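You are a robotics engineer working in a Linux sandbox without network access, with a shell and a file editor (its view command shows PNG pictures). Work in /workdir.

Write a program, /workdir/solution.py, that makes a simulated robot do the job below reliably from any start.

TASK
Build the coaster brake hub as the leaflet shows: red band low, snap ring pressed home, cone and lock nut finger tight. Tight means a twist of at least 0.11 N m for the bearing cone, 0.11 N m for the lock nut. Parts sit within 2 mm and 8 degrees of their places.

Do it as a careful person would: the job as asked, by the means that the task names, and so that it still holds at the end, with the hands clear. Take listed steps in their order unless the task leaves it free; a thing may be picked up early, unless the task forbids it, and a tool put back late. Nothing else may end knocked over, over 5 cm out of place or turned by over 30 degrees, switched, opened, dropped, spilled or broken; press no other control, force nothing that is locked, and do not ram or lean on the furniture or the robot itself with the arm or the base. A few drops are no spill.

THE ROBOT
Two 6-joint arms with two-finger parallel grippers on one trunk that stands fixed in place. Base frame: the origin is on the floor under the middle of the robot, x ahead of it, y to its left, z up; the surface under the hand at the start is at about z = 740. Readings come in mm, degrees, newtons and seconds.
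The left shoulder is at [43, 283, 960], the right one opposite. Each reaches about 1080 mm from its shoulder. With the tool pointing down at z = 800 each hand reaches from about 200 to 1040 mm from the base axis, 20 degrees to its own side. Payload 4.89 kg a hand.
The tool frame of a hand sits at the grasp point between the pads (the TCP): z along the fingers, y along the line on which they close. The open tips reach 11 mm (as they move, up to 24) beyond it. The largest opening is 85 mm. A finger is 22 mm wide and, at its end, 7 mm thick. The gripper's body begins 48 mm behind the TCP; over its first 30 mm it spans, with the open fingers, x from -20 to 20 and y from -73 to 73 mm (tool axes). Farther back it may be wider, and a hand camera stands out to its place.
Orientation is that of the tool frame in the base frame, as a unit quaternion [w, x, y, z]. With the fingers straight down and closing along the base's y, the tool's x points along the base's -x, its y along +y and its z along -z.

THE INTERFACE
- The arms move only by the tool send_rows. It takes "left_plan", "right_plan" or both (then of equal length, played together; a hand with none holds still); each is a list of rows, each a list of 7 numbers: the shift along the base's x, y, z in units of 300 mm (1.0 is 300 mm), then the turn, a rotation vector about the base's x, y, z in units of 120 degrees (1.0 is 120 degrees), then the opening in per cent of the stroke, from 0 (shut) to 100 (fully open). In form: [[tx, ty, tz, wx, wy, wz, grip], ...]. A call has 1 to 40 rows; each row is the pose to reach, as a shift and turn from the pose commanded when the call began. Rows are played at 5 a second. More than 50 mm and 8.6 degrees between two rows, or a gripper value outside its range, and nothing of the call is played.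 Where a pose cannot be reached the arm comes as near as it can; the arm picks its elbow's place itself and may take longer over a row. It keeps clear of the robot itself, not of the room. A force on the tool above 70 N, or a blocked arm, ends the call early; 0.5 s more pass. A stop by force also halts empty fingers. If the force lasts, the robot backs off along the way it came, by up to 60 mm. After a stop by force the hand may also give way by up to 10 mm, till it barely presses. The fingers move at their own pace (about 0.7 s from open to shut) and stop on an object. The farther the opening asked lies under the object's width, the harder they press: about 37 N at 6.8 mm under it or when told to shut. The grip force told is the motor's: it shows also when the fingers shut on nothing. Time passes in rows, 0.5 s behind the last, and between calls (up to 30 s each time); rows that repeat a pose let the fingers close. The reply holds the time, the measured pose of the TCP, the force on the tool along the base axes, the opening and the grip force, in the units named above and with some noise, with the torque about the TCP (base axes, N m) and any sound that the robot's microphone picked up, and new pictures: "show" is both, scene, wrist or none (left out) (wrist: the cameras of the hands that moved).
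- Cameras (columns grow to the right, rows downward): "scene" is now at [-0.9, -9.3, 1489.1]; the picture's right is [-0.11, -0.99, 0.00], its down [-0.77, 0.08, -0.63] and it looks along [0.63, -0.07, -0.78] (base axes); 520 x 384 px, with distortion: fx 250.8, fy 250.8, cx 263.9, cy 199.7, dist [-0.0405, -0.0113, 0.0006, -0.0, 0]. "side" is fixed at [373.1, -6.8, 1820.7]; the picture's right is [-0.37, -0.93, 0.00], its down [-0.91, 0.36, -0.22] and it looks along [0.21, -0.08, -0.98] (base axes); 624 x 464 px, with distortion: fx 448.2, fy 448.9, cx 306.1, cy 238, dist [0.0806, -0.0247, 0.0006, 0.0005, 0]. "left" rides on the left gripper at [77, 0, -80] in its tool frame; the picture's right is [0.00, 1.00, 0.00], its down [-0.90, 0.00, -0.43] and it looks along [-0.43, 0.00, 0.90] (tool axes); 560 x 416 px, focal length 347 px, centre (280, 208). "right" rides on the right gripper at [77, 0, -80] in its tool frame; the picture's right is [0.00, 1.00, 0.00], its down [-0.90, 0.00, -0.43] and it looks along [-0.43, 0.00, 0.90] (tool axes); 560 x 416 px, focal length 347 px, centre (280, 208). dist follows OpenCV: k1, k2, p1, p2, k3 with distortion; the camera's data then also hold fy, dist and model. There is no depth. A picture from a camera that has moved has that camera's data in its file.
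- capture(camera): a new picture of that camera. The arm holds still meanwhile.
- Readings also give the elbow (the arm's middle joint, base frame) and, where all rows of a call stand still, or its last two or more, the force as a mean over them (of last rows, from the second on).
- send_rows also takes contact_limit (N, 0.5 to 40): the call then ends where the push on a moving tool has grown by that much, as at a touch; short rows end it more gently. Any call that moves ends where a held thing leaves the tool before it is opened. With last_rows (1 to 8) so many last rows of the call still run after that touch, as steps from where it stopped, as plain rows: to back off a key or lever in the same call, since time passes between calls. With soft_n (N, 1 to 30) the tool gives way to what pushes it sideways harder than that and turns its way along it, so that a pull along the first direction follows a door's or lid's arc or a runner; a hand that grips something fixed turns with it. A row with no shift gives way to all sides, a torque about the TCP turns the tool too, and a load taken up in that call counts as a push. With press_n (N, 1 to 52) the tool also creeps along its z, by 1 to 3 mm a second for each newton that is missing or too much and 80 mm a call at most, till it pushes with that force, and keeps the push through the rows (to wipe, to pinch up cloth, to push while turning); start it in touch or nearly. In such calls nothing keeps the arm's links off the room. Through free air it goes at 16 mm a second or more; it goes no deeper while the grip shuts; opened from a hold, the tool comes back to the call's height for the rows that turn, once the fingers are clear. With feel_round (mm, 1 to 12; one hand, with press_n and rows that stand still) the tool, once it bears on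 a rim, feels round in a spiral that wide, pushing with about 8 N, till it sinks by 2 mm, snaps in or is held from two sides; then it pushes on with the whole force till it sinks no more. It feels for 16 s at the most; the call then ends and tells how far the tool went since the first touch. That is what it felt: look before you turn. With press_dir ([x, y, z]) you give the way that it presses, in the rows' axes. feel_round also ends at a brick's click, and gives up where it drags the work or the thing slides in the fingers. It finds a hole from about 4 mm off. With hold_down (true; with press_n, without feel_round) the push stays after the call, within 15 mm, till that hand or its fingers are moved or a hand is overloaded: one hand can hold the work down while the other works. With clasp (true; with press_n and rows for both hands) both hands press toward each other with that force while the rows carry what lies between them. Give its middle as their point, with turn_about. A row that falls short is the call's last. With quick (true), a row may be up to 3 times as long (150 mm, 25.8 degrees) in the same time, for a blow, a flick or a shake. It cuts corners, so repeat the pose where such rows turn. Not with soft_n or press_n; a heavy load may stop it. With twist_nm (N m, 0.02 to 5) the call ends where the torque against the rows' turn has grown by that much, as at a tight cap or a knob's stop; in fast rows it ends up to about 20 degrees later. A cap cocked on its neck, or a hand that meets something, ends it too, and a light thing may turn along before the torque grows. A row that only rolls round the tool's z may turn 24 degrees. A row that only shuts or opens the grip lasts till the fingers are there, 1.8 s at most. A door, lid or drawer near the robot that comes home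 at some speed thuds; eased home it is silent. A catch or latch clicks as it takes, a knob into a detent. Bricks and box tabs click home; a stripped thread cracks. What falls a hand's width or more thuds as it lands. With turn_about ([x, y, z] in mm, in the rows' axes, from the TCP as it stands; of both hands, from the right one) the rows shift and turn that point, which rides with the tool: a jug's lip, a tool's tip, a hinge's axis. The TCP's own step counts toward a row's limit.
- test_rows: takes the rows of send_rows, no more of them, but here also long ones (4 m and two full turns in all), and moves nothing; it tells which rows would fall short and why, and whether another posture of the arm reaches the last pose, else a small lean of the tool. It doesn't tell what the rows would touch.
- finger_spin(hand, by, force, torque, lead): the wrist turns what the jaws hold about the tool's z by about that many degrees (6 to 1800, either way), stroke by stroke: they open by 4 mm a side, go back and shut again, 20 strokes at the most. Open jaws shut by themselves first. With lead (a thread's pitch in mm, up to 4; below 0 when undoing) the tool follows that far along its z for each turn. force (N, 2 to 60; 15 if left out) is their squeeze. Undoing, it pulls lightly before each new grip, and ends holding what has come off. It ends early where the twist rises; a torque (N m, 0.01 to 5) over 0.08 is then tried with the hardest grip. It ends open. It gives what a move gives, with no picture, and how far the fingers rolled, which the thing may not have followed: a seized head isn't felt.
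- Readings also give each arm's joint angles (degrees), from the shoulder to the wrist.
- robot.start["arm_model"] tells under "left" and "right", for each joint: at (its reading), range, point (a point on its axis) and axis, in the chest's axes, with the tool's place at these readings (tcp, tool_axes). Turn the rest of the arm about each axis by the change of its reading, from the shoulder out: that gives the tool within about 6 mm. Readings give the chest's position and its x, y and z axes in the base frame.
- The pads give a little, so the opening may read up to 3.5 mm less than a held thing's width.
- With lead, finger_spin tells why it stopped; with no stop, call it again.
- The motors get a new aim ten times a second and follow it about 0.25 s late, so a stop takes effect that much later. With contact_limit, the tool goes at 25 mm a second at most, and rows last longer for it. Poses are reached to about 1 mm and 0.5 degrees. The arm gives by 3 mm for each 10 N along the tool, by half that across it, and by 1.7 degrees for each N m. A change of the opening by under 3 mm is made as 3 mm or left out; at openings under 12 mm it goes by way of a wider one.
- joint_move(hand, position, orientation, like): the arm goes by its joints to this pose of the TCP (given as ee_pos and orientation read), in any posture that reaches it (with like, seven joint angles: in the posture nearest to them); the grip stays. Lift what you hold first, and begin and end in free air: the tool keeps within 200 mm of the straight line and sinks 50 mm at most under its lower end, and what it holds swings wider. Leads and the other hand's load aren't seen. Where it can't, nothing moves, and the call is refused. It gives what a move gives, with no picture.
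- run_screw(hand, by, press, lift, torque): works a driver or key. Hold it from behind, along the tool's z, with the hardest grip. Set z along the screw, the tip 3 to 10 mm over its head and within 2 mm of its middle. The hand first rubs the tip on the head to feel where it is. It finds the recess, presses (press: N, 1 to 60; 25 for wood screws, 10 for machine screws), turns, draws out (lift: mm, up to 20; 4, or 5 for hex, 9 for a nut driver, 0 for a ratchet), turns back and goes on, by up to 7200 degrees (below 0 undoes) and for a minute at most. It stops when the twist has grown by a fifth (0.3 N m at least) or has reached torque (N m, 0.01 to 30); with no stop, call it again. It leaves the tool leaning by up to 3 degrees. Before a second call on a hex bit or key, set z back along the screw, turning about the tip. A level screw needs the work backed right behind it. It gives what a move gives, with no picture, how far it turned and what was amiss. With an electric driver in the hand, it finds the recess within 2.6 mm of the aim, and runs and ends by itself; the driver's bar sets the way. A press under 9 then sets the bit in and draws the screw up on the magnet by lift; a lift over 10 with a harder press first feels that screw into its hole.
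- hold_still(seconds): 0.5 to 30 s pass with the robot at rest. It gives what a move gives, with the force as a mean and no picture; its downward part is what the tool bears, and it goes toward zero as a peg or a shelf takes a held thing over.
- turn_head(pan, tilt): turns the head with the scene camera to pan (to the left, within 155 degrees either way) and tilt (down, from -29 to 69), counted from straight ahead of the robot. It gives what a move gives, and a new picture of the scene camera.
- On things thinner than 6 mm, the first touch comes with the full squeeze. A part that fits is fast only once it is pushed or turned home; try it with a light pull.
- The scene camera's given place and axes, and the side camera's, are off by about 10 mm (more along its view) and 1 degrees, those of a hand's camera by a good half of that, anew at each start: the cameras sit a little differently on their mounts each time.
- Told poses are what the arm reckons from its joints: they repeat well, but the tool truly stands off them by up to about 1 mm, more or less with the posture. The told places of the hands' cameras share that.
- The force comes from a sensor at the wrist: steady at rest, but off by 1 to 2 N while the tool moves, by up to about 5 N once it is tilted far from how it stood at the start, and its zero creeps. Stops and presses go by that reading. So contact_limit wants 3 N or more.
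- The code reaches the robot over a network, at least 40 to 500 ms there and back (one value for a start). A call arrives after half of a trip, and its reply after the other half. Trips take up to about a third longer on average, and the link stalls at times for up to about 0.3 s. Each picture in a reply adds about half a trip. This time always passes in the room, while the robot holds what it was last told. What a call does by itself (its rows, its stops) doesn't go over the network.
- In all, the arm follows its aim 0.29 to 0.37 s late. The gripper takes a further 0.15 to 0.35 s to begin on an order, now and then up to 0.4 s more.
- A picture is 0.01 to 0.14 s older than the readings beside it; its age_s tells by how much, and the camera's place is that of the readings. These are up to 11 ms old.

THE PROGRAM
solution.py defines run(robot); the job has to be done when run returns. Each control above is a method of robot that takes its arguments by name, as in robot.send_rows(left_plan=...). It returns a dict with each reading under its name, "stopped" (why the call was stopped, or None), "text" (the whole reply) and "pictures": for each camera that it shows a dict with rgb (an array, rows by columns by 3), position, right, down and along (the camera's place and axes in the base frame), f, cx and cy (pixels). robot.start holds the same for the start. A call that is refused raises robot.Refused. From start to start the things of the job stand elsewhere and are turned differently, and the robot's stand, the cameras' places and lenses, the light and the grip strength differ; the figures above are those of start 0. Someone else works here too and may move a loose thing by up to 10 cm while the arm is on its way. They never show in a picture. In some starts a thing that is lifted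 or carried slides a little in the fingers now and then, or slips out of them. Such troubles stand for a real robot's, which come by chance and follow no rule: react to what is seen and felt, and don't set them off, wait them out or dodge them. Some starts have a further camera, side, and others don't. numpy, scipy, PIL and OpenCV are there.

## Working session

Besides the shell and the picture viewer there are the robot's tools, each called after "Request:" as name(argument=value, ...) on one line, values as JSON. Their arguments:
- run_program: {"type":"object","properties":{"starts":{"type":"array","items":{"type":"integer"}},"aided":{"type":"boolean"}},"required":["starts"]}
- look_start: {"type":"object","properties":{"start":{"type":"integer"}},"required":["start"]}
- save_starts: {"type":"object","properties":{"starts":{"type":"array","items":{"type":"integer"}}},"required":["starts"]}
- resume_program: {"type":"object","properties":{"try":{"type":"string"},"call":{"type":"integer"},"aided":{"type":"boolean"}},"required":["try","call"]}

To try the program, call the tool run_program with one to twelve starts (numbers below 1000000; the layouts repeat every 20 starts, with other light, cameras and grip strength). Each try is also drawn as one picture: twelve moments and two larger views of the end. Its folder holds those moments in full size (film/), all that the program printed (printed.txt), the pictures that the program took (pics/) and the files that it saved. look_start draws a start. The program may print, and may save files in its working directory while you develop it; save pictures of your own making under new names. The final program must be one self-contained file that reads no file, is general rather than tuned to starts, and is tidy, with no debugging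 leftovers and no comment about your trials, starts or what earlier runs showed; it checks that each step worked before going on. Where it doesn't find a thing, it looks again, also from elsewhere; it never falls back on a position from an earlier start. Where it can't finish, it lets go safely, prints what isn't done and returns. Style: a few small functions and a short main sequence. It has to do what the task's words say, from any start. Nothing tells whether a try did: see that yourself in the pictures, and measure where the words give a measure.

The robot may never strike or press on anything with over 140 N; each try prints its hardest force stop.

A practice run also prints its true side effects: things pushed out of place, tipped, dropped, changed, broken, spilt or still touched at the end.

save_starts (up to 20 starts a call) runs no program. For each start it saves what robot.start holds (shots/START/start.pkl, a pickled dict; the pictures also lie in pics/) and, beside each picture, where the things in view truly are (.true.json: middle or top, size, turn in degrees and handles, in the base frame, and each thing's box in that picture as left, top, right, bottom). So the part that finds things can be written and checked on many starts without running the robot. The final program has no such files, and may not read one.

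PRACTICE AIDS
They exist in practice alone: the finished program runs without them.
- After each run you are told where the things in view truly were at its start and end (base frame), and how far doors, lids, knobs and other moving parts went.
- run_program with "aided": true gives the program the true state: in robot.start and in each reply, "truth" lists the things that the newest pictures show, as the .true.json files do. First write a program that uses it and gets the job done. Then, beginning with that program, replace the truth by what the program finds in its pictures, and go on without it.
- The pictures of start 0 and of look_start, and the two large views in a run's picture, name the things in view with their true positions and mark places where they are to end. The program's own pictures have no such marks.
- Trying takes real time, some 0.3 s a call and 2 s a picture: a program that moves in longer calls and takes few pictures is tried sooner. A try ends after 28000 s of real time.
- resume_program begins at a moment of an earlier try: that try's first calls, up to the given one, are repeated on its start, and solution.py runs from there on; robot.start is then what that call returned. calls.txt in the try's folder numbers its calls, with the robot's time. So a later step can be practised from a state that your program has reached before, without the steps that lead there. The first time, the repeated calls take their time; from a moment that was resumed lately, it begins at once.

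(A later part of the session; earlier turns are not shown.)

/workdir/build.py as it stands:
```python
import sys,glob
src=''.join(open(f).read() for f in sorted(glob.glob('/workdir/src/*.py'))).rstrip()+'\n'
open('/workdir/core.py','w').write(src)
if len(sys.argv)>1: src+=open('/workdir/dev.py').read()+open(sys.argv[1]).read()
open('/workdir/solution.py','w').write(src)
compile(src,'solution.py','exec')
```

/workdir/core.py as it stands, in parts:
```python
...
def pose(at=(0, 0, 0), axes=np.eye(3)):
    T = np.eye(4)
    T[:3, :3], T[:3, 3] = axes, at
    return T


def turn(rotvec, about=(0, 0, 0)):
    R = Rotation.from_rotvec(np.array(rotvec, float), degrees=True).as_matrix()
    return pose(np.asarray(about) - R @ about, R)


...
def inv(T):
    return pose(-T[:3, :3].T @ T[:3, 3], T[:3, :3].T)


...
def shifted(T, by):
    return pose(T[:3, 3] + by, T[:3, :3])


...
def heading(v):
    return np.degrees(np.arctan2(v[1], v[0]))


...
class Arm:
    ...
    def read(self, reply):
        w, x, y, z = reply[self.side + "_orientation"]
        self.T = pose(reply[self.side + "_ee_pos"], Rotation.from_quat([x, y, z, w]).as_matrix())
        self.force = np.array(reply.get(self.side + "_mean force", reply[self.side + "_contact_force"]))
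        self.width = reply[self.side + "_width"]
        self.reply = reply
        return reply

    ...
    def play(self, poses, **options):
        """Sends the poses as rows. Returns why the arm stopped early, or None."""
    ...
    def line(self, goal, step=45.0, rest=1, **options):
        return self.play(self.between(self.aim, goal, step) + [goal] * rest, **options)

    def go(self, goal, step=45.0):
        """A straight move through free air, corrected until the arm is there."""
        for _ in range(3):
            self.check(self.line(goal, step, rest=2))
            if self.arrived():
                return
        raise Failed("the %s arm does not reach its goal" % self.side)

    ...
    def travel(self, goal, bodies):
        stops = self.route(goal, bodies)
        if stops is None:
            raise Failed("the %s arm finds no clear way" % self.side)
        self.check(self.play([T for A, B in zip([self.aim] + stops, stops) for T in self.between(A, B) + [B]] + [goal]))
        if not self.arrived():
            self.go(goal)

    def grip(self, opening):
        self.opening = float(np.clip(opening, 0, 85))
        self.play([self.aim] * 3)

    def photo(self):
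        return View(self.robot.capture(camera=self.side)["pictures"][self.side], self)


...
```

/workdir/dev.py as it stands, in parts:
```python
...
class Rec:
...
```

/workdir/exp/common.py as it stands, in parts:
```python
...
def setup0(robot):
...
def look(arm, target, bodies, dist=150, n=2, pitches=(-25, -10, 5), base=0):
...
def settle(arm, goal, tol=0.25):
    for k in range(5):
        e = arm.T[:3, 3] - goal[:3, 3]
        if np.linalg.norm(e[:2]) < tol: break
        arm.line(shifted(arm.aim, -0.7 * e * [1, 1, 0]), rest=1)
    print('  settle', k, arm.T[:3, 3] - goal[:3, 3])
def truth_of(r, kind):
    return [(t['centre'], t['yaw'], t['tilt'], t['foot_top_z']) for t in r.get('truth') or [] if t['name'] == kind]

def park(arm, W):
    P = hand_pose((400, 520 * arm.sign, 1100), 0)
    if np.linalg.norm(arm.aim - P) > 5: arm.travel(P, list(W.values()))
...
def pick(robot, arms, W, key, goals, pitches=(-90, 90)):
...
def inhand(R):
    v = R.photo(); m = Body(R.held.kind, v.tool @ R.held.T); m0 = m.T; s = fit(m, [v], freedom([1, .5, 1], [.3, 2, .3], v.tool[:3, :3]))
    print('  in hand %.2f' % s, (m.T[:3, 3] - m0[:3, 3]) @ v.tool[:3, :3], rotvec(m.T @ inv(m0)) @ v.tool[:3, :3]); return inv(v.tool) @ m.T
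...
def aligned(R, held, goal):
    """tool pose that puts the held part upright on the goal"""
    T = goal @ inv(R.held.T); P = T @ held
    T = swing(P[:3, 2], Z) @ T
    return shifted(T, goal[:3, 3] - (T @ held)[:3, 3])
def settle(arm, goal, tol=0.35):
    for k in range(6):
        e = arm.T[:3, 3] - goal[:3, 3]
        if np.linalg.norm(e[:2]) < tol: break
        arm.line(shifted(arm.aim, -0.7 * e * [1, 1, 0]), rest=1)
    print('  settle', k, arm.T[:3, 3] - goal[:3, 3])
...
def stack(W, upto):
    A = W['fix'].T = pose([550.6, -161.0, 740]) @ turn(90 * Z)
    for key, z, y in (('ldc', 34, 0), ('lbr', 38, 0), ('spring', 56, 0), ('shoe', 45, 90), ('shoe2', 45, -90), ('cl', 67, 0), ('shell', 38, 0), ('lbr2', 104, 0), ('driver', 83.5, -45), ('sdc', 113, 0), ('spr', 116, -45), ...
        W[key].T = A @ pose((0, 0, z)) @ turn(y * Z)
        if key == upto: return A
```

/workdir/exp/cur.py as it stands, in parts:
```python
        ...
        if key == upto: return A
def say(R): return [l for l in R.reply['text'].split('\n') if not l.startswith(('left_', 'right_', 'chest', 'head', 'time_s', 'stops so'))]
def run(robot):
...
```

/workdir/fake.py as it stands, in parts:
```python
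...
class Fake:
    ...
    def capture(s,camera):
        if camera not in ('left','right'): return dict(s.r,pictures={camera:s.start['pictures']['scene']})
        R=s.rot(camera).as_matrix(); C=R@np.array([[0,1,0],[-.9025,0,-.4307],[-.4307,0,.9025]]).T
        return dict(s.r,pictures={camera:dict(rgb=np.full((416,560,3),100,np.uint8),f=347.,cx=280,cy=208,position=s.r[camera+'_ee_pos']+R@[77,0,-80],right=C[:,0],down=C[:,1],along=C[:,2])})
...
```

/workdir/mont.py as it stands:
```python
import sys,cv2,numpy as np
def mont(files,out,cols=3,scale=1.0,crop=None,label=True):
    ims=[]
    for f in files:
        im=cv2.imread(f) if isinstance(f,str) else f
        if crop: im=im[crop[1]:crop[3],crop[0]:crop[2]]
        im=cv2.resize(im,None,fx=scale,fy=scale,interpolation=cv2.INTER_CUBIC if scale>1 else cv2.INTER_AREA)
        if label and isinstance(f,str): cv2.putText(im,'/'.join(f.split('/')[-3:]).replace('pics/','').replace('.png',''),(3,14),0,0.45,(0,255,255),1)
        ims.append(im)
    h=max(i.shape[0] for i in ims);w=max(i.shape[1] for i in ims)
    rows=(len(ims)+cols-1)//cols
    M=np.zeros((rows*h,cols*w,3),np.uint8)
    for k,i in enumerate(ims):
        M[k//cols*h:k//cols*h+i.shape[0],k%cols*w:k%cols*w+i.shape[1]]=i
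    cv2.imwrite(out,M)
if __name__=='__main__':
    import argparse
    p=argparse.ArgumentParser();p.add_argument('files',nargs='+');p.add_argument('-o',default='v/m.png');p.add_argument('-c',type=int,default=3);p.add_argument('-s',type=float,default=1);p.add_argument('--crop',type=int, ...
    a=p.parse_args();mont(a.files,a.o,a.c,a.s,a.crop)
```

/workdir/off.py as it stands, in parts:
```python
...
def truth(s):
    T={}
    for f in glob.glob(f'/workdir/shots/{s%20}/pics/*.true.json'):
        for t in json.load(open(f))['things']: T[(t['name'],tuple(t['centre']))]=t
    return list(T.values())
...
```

```bash
cd /workdir
python3 - <<'E'
s=open('/workdir/exp/m5.py').read()
open('/workdir/exp/common.py','a').write(s[:s.index('def run')].replace("'stops so'","'stops so', 'right joints', 'left joints'"))
E
cat > exp/m6.py <<'E'
def run(robot):
    robot = Rec(robot); L, R, W = setup0(robot)
    A = stack(W, 'bc'); R.opening = 16
    def screw(kind):
        for k in range(12):
            r = R.line(shifted(R.aim, -2 * Z), 0.7, rest=2, contact_limit=6)
            if r or R.force[2] > 3: break
        print('  step', k, r, R.T[:3, 3], R.force, say(R))
        for k in range(4):
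            t = R.reply['time_s']
            R.read(robot.finger_spin(hand='right', by=1800, force=15, torque=0.2, lead=1.5)); R.aim = R.T; R.opening = R.width
            print('spin', R.reply['time_s'] - t, R.T[:3, 3], heading(-R.T[:3, 0]), R.width, say(R), truth_of(robot.capture(camera='scene'), kind))
            if R.reply['stopped'] or 'tight' in R.reply['text']: break
        R.photo()
    screw('bearing cone')
E
cat exp/common.py exp/m6.py > exp/cur.py; python3 build.py exp/cur.py; tail -1 runs/018_start0/calls.txt
```

```text
451 836.8 s capture
```

Request:
resume_program(try="018_start0", call=451, aided=true)

```text
start 0: the program ran to its end; ended at 977 s after 14 calls; force stops 0; side effects: none; picture: runs/019_start0/film.png
truly, at the start (base frame, mm): large dust cover middle [503.0, 60.0, 764.0], turned -88.0 degrees; large ball ring middle [499.0, 150.0, 765.0], turned -88.0 degrees; clutch spring middle [462.0, -23.0, 747.0], turned 69.0 degrees; brake shoe middle [674.0, -195.0, 753.0], turned 10.0 degrees; brake shoe middle [780.0, -304.0, 753.0], turned 52.0 degrees; clutch cone middle [755.0, -73.0, 752.0], turned -117.0 degrees; hub shell middle [734.0, -491.0, 775.0], turned -154.0 degrees; large ball ring middle [669.0, 151.0, 765.0], turned -88.0 degrees; driver middle [596.0, -217.0, 760.0], turned -105.0 degrees; small dust cover middle [586.0, 238.0, 763.0], turned -88.0 degrees; hub sprocket middle [598.0, 63.0, 765.0], turned -88.0 degrees; small ball ring middle [589.0, 153.0, 764.0], turned -88.0 degrees; snap ring middle [496.0, 235.0, 764.0], turned -88.0 degrees; bearing cone middle [745.0, -369.0, 745.0], turned -168.0 degrees; lock nut middle [495.0, -512.0, 762.0], turned -83.0 degrees; ring board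 middle [582.0, 150.0, 753.0], turned -88.0 degrees
truly, at the end (base frame, mm): large dust cover middle [551.0, -160.0, 776.0], turned -27.0 degrees; hub shell middle [551.0, -159.0, 813.0], turned -123.0 degrees; driver middle [551.0, -160.0, 844.0], turned -75.0 degrees; hub sprocket middle [550.0, -160.0, 858.0], turned -74.0 degrees; small ball ring middle [550.0, -160.0, 863.0], turned -100.0 degrees; snap ring middle [551.0, -160.0, 861.0], turned -113.0 degrees; bearing cone middle [550.0, -160.0, 872.0], turned -151.0 degrees; lock nut middle [495.0, -512.0, 762.0], turned -83.0 degrees; hub parts board middle [573.0, -437.0, 754.0], turned -83.0 degrees; ring board middle [582.0, 150.0, 753.0], turned -88.0 degrees; leaflet middle [912.0, -120.0, 873.0], turned -91.0 degrees
left [ 5.14 -0.31 -0.59 -0.15 -0.08 -0.15]
right [-3.08  2.64 12.99  0.05  0.44  0.08]
  step 8 stopped in row 3 (right hand): the force on the tool changed by as much as was asked; the commanded pose now lies on the row's line, as far along as the tool got [ 550.4 -160.2  897.1] [-1.  -0.3  0.2] ["stopped in row 3 (right hand): the force on the tool changed by as much as was asked; the commanded pose now lies on the row's line, as far along as the tool got"]
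spin 67.10000000000002 [ 550.4 -160.5  895.4] -135.07748495111392 37.6 ['fingers rolled: 1050.0', 'strokes: 7'] [([550.0, -160.0, 873.0], -126.0, 0, [868.0, 879.0])]
spin 55.799999999999955 [ 550.4 -160.5  895. ] 11.251919072232786 37.6 ['fingers rolled: 380.0', 'strokes: 6', 'stopped: the twist at the wrist rose to the torque asked for'] [([550.0, -160.0, 872.0], -151.0, 0, [866.0, 877.0])]
```

```bash
cd /workdir
tail -1 runs/019_start0/calls.txt; grep finger_spin runs/019_start0/log.txt | cut -c1-400
cat > exp/m7.py <<'E'
def run(robot):
    robot = Rec(robot); L, R, W = setup0(robot)
    A = stack(W, 'bc'); R.opening = 37.6
    R.go(shifted(R.aim, 60 * Z), 10)
    key, seat = 'nut', 156
    b = W[key]; rest = [v for k, v in W.items() if k != key]
    goals = [A @ pose((0, 0, seat)) @ turn(y * Z) for y in range(0, 360, 15)]
    g, goal = pick(robot, [R], W, key, goals, (0, 0))
    R.travel(shifted(goal @ inv(R.held.T), 6 * Z), rest)
    tool = aligned(R, inhand(R), goal)
    R.go(shifted(tool, 2 * Z), 5); settle(R, tool)
    r = R.line(shifted(R.aim, -22 * Z), 0.7, rest=2, contact_limit=6)
    print('  step', r, R.T[:3, 3] - tool[:3, 3], R.force, say(R), truth_of(robot.capture(camera='scene'), 'lock nut'))
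    for k in range(4):
        t = R.reply['time_s']
        R.read(robot.finger_spin(hand='right', by=1800, force=15, torque=0.2, lead=1.5)); R.aim = R.T; R.opening = R.width
        print('spin', R.reply['time_s'] - t, R.T[:3, 3], heading(-R.T[:3, 0]), R.width, R.reply['stopped'], say(R), truth_of(robot.capture(camera='scene'), 'lock nut'))
        if 'twist' in R.reply['text']: break
    R.photo()
    R.grip(10); m0 = np.array(R.reply['right_moment']); print('regrip', R.width, m0)
    for k in range(6):
        R.play([R.aim @ turn(1.0 * Z)] * 3); print(heading(-R.T[:3, 0]).round(2), np.array(R.reply['right_moment']) - m0)
        if abs(R.reply['right_moment'][2] - m0[2]) > 0.2: break
    R.grip(40); R.held = None
    R.go(shifted(R.aim, 60 * Z), 10)
    V = look(R, A[:3, 3] + 130 * Z, list(W.values()), 150, 2, (20, 40))
    park(R, W)
E
cat exp/common.py exp/m7.py > exp/cur.py; python3 build.py exp/cur.py
```

```text
465 977.2 s capture
10 62 920.7 finger_spin {'hand': 'right', 'by': 1800, 'force': 15, 'torque': 0.2, 'lead': 1.5} [550.4, -160.5, 895.4] 37.6 [-0.2, 0.0, -0.3] [0.0, -0.01, 0.0] stops so far: 3, the hardest at 70 N | fingers rolled: 1050.0 | strokes: 7
12 99 976.5 finger_spin {'hand': 'right', 'by': 1800, 'force': 15, 'torque': 0.2, 'lead': 1.5} [550.4, -160.5, 895.0] 37.6 [-0.6, 0.0, 0.0] [-0.01, -0.08, 0.0] stops so far: 3, the hardest at 70 N | fingers rolled: 380.0 | strokes: 6 | stopped: the twist at the wrist rose to the torque asked for
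```

Request:
resume_program(try="019_start0", call=465, aided=true)

```text
start 0: the program ran to its end; ended at 1191 s after 33 calls; force stops 0; side effects: none; picture: runs/020_start0/film.png
truly, at the start (base frame, mm): large dust cover middle [503.0, 60.0, 764.0], turned -88.0 degrees; large ball ring middle [499.0, 150.0, 765.0], turned -88.0 degrees; clutch spring middle [462.0, -23.0, 747.0], turned 69.0 degrees; brake shoe middle [674.0, -195.0, 753.0], turned 10.0 degrees; brake shoe middle [780.0, -304.0, 753.0], turned 52.0 degrees; clutch cone middle [755.0, -73.0, 752.0], turned -117.0 degrees; hub shell middle [734.0, -491.0, 775.0], turned -154.0 degrees; large ball ring middle [669.0, 151.0, 765.0], turned -88.0 degrees; driver middle [596.0, -217.0, 760.0], turned -105.0 degrees; small dust cover middle [586.0, 238.0, 763.0], turned -88.0 degrees; hub sprocket middle [598.0, 63.0, 765.0], turned -88.0 degrees; small ball ring middle [589.0, 153.0, 764.0], turned -88.0 degrees; snap ring middle [496.0, 235.0, 764.0], turned -88.0 degrees; bearing cone middle [745.0, -369.0, 745.0], turned -168.0 degrees; lock nut middle [495.0, -512.0, 762.0], turned -83.0 degrees; ring board middle [582.0, 150.0, 753.0], turned -88.0 degrees
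truly, at the end (base frame, mm): large dust cover middle [551.0, -160.0, 776.0], turned -27.0 degrees; hub shell middle [551.0, -159.0, 813.0], turned -123.0 degrees; driver middle [551.0, -160.0, 844.0], turned -75.0 degrees; hub sprocket middle [550.0, -160.0, 858.0], turned -74.0 degrees; snap ring middle [551.0, -160.0, 861.0], turned -113.0 degrees; hub parts board middle [573.0, -437.0, 754.0], turned -83.0 degrees
left [ 5.14 -0.31 -0.59 -0.15 -0.08 -0.15]
right [-3.08  2.64 12.99  0.05  0.44  0.08]
nut fit 0.71 [ 495.04 -513.66  757.7 ] -52.99960186251164
  plan 0 [ 4.    0.   23.37] -52.99960186251164 14.999999999999957
  width 18.9 held [ 4.09  0.15 23.78] [-0.49 -0.36  0.32]
  in hand 0.73 [ 0.62 -0.58  0.08] [ 0.   -0.34 -0.  ]
  settle 0 [ 0.32 -0.03  1.84]
  step stopped in row 23 (right hand): the force on the tool changed by as much as was asked; the commanded pose now lies on the row's line, as far along as the tool got [ -0.08   0.37 -12.26] [-0.5  0.3  0.7] ["stopped in row 23 (right hand): the force on the tool changed by as much as was asked; the commanded pose now lies on the row's line, as far along as the tool got"] [([550.0, -160.0, 888.0], -15.0, 0, [884.0, 892.0])]
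spin 65.00000000000011 [ 550.1 -160.6  905.5] -134.3569202857151 29.2 None ['fingers rolled: 1050.0', 'strokes: 7'] [([550.0, -160.0, 885.0], 16.0, 0, [881.0, 889.0])]
spin 63.0 [ 550.1 -160.2  903.8] -134.35118112535838 29.2 None ['fingers rolled: 900.0', 'strokes: 6'] [([550.0, -160.0, 882.0], -164.0, 0, [878.0, 886.0])]
spin 35.299999999999955 [ 549.9 -160.4  903.6] 13.43877521128676 29.2 the twist at the wrist rose to the torque asked for ['fingers rolled: 201.0', 'strokes: 4', 'stopped: the twist at the wrist rose to the torque asked for'] [([550.0, -160.0, 882.0], -15.0, 0, [878.0, 886.0])]
regrip 19.2 [ 0.13 -0.08  0.11]
13.1 [-0.05  0.01  0.23]
```

```bash
cd /workdir
cat exp/survey.py; cat runs/008_start3/printed.txt; python3 - <<'E'
from off import *
import collections
P=collections.defaultdict(list)
for s in range(20):
    for t in truth(s): P[t['name']].append(t['centre']+[t['yaw']])
for k,v in P.items(): v=np.array(v); print(k,len(v),v.min(0),v.max(0))
E
```

```text
SURVEY = [(430, 400, 0, 0), (430, 130, 0, -8), (590, 60, 20, -12), (620, 240, 85, -5), (640, 440, -15, -12), (600, 300, -90, 5), (560, 180, -30, 20)]
def run(robot):
    robot = Rec(robot)
    arms = [Arm(robot, s) for s in ('left', 'right')]
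    for arm in arms:
        arm.go(hand_pose((380, 560 * arm.sign, 1100), 0))
    for arm in arms:
        views = []
        for x, y, yaw, pitch in SURVEY:
            arm.travel(hand_pose((x, y * arm.sign, 1045), yaw * arm.sign, pitch), [])
            views.append(arm.photo())
        print(arm.side, calibrate(arm, views), arm.mount)
        arm.go(hand_pose((380, 560 * arm.sign, 1100), 0))
    robot.capture(camera='scene')
left 0.31967908555945973 [-3.5   4.33  3.06 -0.4   0.22  0.29]
right 0.2317591735253042 [-0.47  0.11 -7.88 -0.05  0.34  0.03]
large dust cover 20 [ 449.  -37.  764. -119.] [642. 296. 764. -60.]
large ball ring 40 [ 455.   53.  765. -119.] [810. 375. 765. -60.]
clutch spring 20 [ 432. -486.  747. -168.] [853.  95. 759. 177.]
brake shoe 40 [ 441. -465.  747. -149.] [939.  95. 765. 179.]
clutch cone 20 [ 453. -372.  752. -164.] [886.  32. 758. 168.]
hub shell 20 [ 339. -491.  769. -160.] [911.  25. 787. 178.]
driver 20 [ 440. -517.  756. -176.] [906.  78. 772. 157.]
small dust cover 20 [ 533.  149.  763. -119.] [751. 427. 763. -60.]
hub sprocket 20 [ 541.  -24.  765. -119.] [737. 267. 765. -60.]
small ball ring 20 [ 544.   64.  764. -119.] [733. 347. 764. -60.]
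snap ring 20 [ 444.  137.  764. -119.] [664. 449. 764. -60.]
bearing cone 20 [ 331. -437.  745. -168.] [879.  46. 757. 180.]
lock nut 20 [ 495. -512.  762. -110.] [ 717. -235.  762.  -64.]
ring board 15 [ 537.   61.  753. -119.] [725. 344. 753. -63.]
hub parts board 5 [ 568. -359.  754.  -90.] [ 662. -212.  754.  -75.]
```

```bash
cd /workdir && ls && wc -l src/*.py exp/*.py *.py
```

```text
ba0.py
build.py
cal0_right.npy
core.py
dev.py
exp
fake.py
geo.py
lib0.py
mont.py
off.py
pics
pk.py
prof.py
runs
shots
show.py
solution.py
src
start0
t1.py
t2.py
t3.py
v
   177 src/a_geometry.py
    60 src/b_kit.py
   199 src/c_arm.py
   144 src/d_vision.py
    53 src/f_plan.py
   115 exp/common.py
   142 exp/cur.py
    58 exp/m1.py
    23 exp/m2.py
    18 exp/m3.py
    29 exp/m4.py
    30 exp/m5.py
    15 exp/m6.py
    27 exp/m7.py
    20 exp/r1.py
    27 exp/r2.py
    14 exp/survey.py
    41 ba0.py
     6 build.py
   633 core.py
    22 dev.py
    23 fake.py
    30 geo.py
    36 lib0.py
    19 mont.py
    42 off.py
     6 pk.py
    23 prof.py
     7 show.py
   797 solution.py
    16 t1.py
     7 t2.py
    20 t3.py
  2879 total
```

```bash
cd /workdir && cat src/a_geometry.py src/b_kit.py
```

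```text
"""Builds the coaster brake hub of the leaflet. Lengths are in mm, angles in degrees, poses are 4 x 4 matrices."""
import functools
import itertools

import cv2
import numpy as np
from scipy.optimize import least_squares
from scipy.spatial.transform import Rotation

TABLE = 740.0
X, Y, Z = np.eye(3)


class Failed(Exception):
    """A step did not work."""


# ---------------------------------------------------------------- geometry

def unit(v):
    return v / (np.linalg.norm(v, axis=-1, keepdims=True) + 1e-12)


def pose(at=(0, 0, 0), axes=np.eye(3)):
    T = np.eye(4)
    T[:3, :3], T[:3, 3] = axes, at
    return T


def turn(rotvec, about=(0, 0, 0)):
    R = Rotation.from_rotvec(np.array(rotvec, float), degrees=True).as_matrix()
    return pose(np.asarray(about) - R @ about, R)


def rotvec(T):
    return Rotation.from_matrix(T[..., :3, :3]).as_rotvec(degrees=True)


def inv(T):
    return pose(-T[:3, :3].T @ T[:3, 3], T[:3, :3].T)


def apply(T, points):
    return np.asarray(points, float) @ T[:3, :3].T + T[:3, 3]


def shifted(T, by):
    return pose(T[:3, 3] + by, T[:3, :3])


def angle(a, b):
    return np.degrees(np.arccos(np.clip(np.sum(unit(a) * unit(b), -1), -1, 1)))


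def swing(a, b):
    """The smallest turn that takes direction a to direction b."""
    axis = np.cross(a, b)
    return turn(unit(axis if axis.any() else np.cross(a, [0.6, 0.8, 0.1])) * angle(a, b))


def heading(v):
    return np.degrees(np.arctan2(v[1], v[0]))


def wrap(degrees, period=360):
    return (degrees + period / 2) % period - period / 2


def polar(radius, degrees):
    a = np.radians(degrees)
    return np.stack([radius * np.cos(a), radius * np.sin(a)], -1)


def circle(radius, at=(0, 0)):
    return polar(radius, np.arange(0, 360, 6.0)) + at


def rectangle(x0, x1, y0, y1):
    return np.array([[x0, y0], [x1, y0], [x1, y1], [x0, y1]], float)


class Layer:
    """An outline (anticlockwise, or a radius) with an optional hole, drawn up from z0 to z1."""

    def __init__(self, z0, z1, outline, hole=None):
        self.z0, self.z1 = z0, z1
        self.loops = [circle(o) if np.isscalar(o) else np.array(o, float) for o in (outline, hole) if o is not None]
        self.loops[1:] = [loop[::-1] for loop in self.loops[1:]]
        self.low, high = self.loops[0].min(0) - 2, self.loops[0].max(0) + 2
        self.cell = max(0.15, (high - self.low).max() / 500)
        mask = np.zeros(np.ceil((high - self.low) / self.cell).astype(int)[::-1] + 1, np.uint8)
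        cv2.fillPoly(mask, [np.int32((loop - self.low) / self.cell * 16) for loop in self.loops], 1, shift=4)
        outside, inside = (cv2.distanceTransform(m, cv2.DIST_L2, cv2.DIST_MASK_PRECISE) for m in (1 - mask, mask))
        self.field = (outside - np.maximum(inside - 1, 0)) * self.cell

    def distance(self, p):
        u, v = (p[..., 0] - self.low[0]) / self.cell, (p[..., 1] - self.low[1]) / self.cell
        i, j = np.clip(u, 0, self.field.shape[1] - 1), np.clip(v, 0, self.field.shape[0] - 1)
        flat = self.field[(j + 0.5).astype(int), (i + 0.5).astype(int)]
        beyond = np.hypot(u - i, v - j) * self.cell
        flat = np.where(beyond > 0, np.hypot(beyond + 2, np.maximum(flat - 2, 0)), flat)
        tall = np.maximum(self.z0 - p[..., 2], p[..., 2] - self.z1)
        return np.hypot(np.maximum(flat, 0), np.maximum(tall, 0)) + np.minimum(np.maximum(flat, tall), 0)


class Shape:
    """A solid made of layers, with sample points along its creases and painted circles (radius, height)."""

    def __init__(self, *layers, spacing=2.0, painted=()):
        self.layers, self.spacing = [Layer(*layer) for layer in layers], spacing
        points, tangents = ([self.along(circle(r), z)[k] for r, z in painted] for k in (0, 1))
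        for layer in self.layers:
            for loop, z in itertools.product(layer.loops, (layer.z0, layer.z1)):
                p, t = self.along(loop, z)
                out = np.cross(t, Z)
                solid = sum(self.distance(p + 0.45 * (a * out + b * Z)) < 0 for a in (-1, 1) for b in (-1, 1))
                points.append(p[solid % 2 == 1])
                tangents.append(t[solid % 2 == 1])
        self.points, self.tangents = np.concatenate(points), np.concatenate(tangents)
        self.low, self.high = self.points.min(0), self.points.max(0)
        self.middle = (self.low + self.high) / 2
        self.radius = np.linalg.norm(self.points - self.middle, axis=1).max()

    def along(self, loop, z):
        closed = np.c_[np.r_[loop, loop[:1]], np.full(len(loop) + 1, z)]
        steps = np.diff(closed, axis=0)
        ends = np.r_[0, np.cumsum(np.linalg.norm(steps, axis=1))]
        count = max(20, int(ends[-1] / self.spacing))
        s = (np.arange(count) + 0.5) * ends[-1] / count
        k, t = np.searchsorted(ends, s) - 1, unit(steps)
        return closed[k] + t[k] * (s - ends[k])[:, None], t[k]

    def distance(self, p):
        return np.minimum.reduce([layer.distance(p) for layer in self.layers])

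    def edges(self, eye):
        """Points and tangents of the creases, and of the walls' outlines as seen from the eye."""
        points, tangents = [self.points], [self.tangents]
        for layer in self.layers:
            count = max(1, int((layer.z1 - layer.z0) / self.spacing))
            heights = layer.z0 + (np.arange(count) + 0.5) * (layer.z1 - layer.z0) / count
            for loop in layer.loops:
                step, to_eye = np.roll(loop, -1, 0) - loop, eye[:2] - loop
                facing = step[:, 1] * to_eye[:, 0] > step[:, 0] * to_eye[:, 1]
                for corner in loop[facing != np.roll(facing, 1)]:
                    points.append(np.c_[np.tile(corner, (count, 1)), heights])
                    tangents.append(np.tile(Z, (count, 1)))
        return np.concatenate(points), np.concatenate(tangents)


class Body:
    """A shape at a pose."""

    def __init__(self, kind, T, shape=None):
        self.kind, self.T, self.shape = kind, T, shape or SHAPES[kind]

    @property
    def middle(self):
        return apply(self.T, self.shape.middle)

    def distance(self, points):
        return self.shape.distance(apply(inv(self.T), points))

    def hides(self, points, eye):
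        """Which of the points this body hides from the eye."""
        start = apply(inv(self.T), points)
        ray = apply(inv(self.T), eye) - start
        length = np.linalg.norm(ray, axis=1)
        ray = ray / length[:, None] + 1e-9
        a, b = (self.shape.low - start) / ray, (self.shape.high - start) / ray
        first, last = np.maximum(np.minimum(a, b).max(1), 0.6), np.minimum(np.maximum(a, b).min(1), length)
        hit = last > first
        if hit.any():
            t = first[hit, None] + (last - first)[hit, None] * np.linspace(0, 1, 32) ** 1.3
            hit[hit] = self.shape.distance(start[hit, None] + ray[hit, None] * t[..., None]).min(1) < -0.25
        return hit


# ---------------------------------------------------------------- the kit

def notched(radius, depth, width):
    """A round outline that steps in by depth at three places."""
    half, inner = (np.degrees(np.arcsin(width / 2 / r)) for r in (radius, radius - depth))
    return np.concatenate([np.r_[polar(radius - depth, np.array([a - inner, a + inner])),
                                 polar(radius, np.linspace(a + half, a + 120 - half, 18))] for a in (0, 120, 240)])


def toothed():
    tooth = ((31.0, -1.6), (31.0, 1.6), (26.8, 5.4), (25.5, 10.0), (25.5, 15.7), (26.8, 20.3))
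    return np.array([polar(r, a + k) for k in np.arange(14) * 360 / 14 for r, a in tooth])


SHOE_ARC = np.linspace(-75, 75, 26)
ARM_OUTLINE = [(15, -12.7), (88, -7), (94, 0), (88, 7), (15, 12.7)]
SHAPES = {
    "fixture": Shape((0, 6, rectangle(-60, 60, -35, 35)), (6, 30, rectangle(-22, 22, -18, 18)), (30, 34, 22),
                     (30, 34, ARM_OUTLINE, circle(3, (82.5, 0))), (34, 43.5, 13.5), (43.5, 56, 11), (56, 155.3, 4.75),
                     *[(6, 7.5, circle(5, (x, y))) for x in (-47.5, 47.5) for y in (-23, 23)], spacing=3),
    "ring board": Shape((0, 12, rectangle(-127.5, 127.5, -122.5, 122.5)), spacing=8),
    "parts board": Shape((0, 12, rectangle(-110, 110, -122.5, 122.5)), (12, 22, circle(7.5, (-75, -2.5))),
                         *[(12, 28, circle(4.2, at)) for at in ((-52, 83), (-75, -87.5), (-5, -87.5), (65, -87.5))], spacing=8),
    "leaflet": Shape((-210, 210, [(0, 0), (165, 0), (152, 264)]), spacing=10),
    "large dust cover": Shape((0, 4, 26, 14.3)),
    "large ball ring": Shape((0, 6, 15, 14), (2.4, 3.6, 19.8, 14)),
    "clutch spring": Shape((0, 14, 7.5, 5.9), spacing=1.5),
    "brake shoe": Shape((0, 26, np.r_[polar(16.5, SHOE_ARC), polar(11.5, SHOE_ARC[::-1])]), spacing=1.5),
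    "clutch cone": Shape((0, 4, 11, 8.85), (4, 24, 15.3, 8.85)),
    "hub shell": Shape((0, 4, 23.4, 20.5), (4, 9, 23.4, 17), (9, 11.5, 29, 17), (11.5, 58.5, 21.5, 17), (58.5, 61, 29, 17),
                       (61, 66, 23.4, 17), (66, 70, 23.4, 20.5), spacing=3, painted=[(21.5, 22), (21.5, 28)]),
    "driver": Shape((0, 16, 8.2, 5.5), (16, 20, 10.8, 5.5), (20, 26.7, 13, 5.5), (26.7, 29.5, 20.5, 5.5),
                    (29.5, 37, notched(17.1, 2.4, 6.8), 5.5), (37, 40, notched(17.1, 2.4, 6.8), 12.2)),
    "small dust cover": Shape((0, 3, 24, 17.7)),
    "hub sprocket": Shape((0, 3, toothed(), notched(17.6, 2.6, 5))),
    "snap ring": Shape((0, 3.5, 21, 17.5)),
    "small ball ring": Shape((0, 5, 7.8, 7), (2, 3, 11.5, 7), spacing=1.5),
    "bearing cone": Shape((0, 11, 12, 5.15), spacing=1.5),
    "lock nut": Shape((0, 8, polar(10.97, np.arange(0, 360, 60.0)), 5.15), spacing=1.5),
}


# The lines along which the pads may bear on a part: the width there, the line's x, and its lowest and highest z.
GRIPS = {
    "large dust cover": [(52, 0, 0, 4)],
    "large ball ring": [(40, 0, 2, 6)],
    "clutch spring": [(16, 0, 0, 14)],
    "brake shoe": [(32, 4.3, 0, 26)],
    "clutch cone": [(31, 0, 5, 24)],
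    "hub shell": [(47, 0, 61, 70), (43, 0, 15, 55)],
    "driver": [(34, 0, 30, 39)],
    "small dust cover": [(48, 0, 0, 3)],
    "hub sprocket": [(61, 0, 0, 3)],
    "snap ring": [(42, 0, 0, 3.5)],
    "small ball ring": [(23, 0, 1.5, 5)],
    "bearing cone": [(24, 0, 0, 11)],
    "lock nut": [(19, 0, 0, 8)],
}
SPINS = {"brake shoe": [0], "hub sprocket": np.arange(14) * 360 / 14, "lock nut": np.arange(0, 360, 60)}
```

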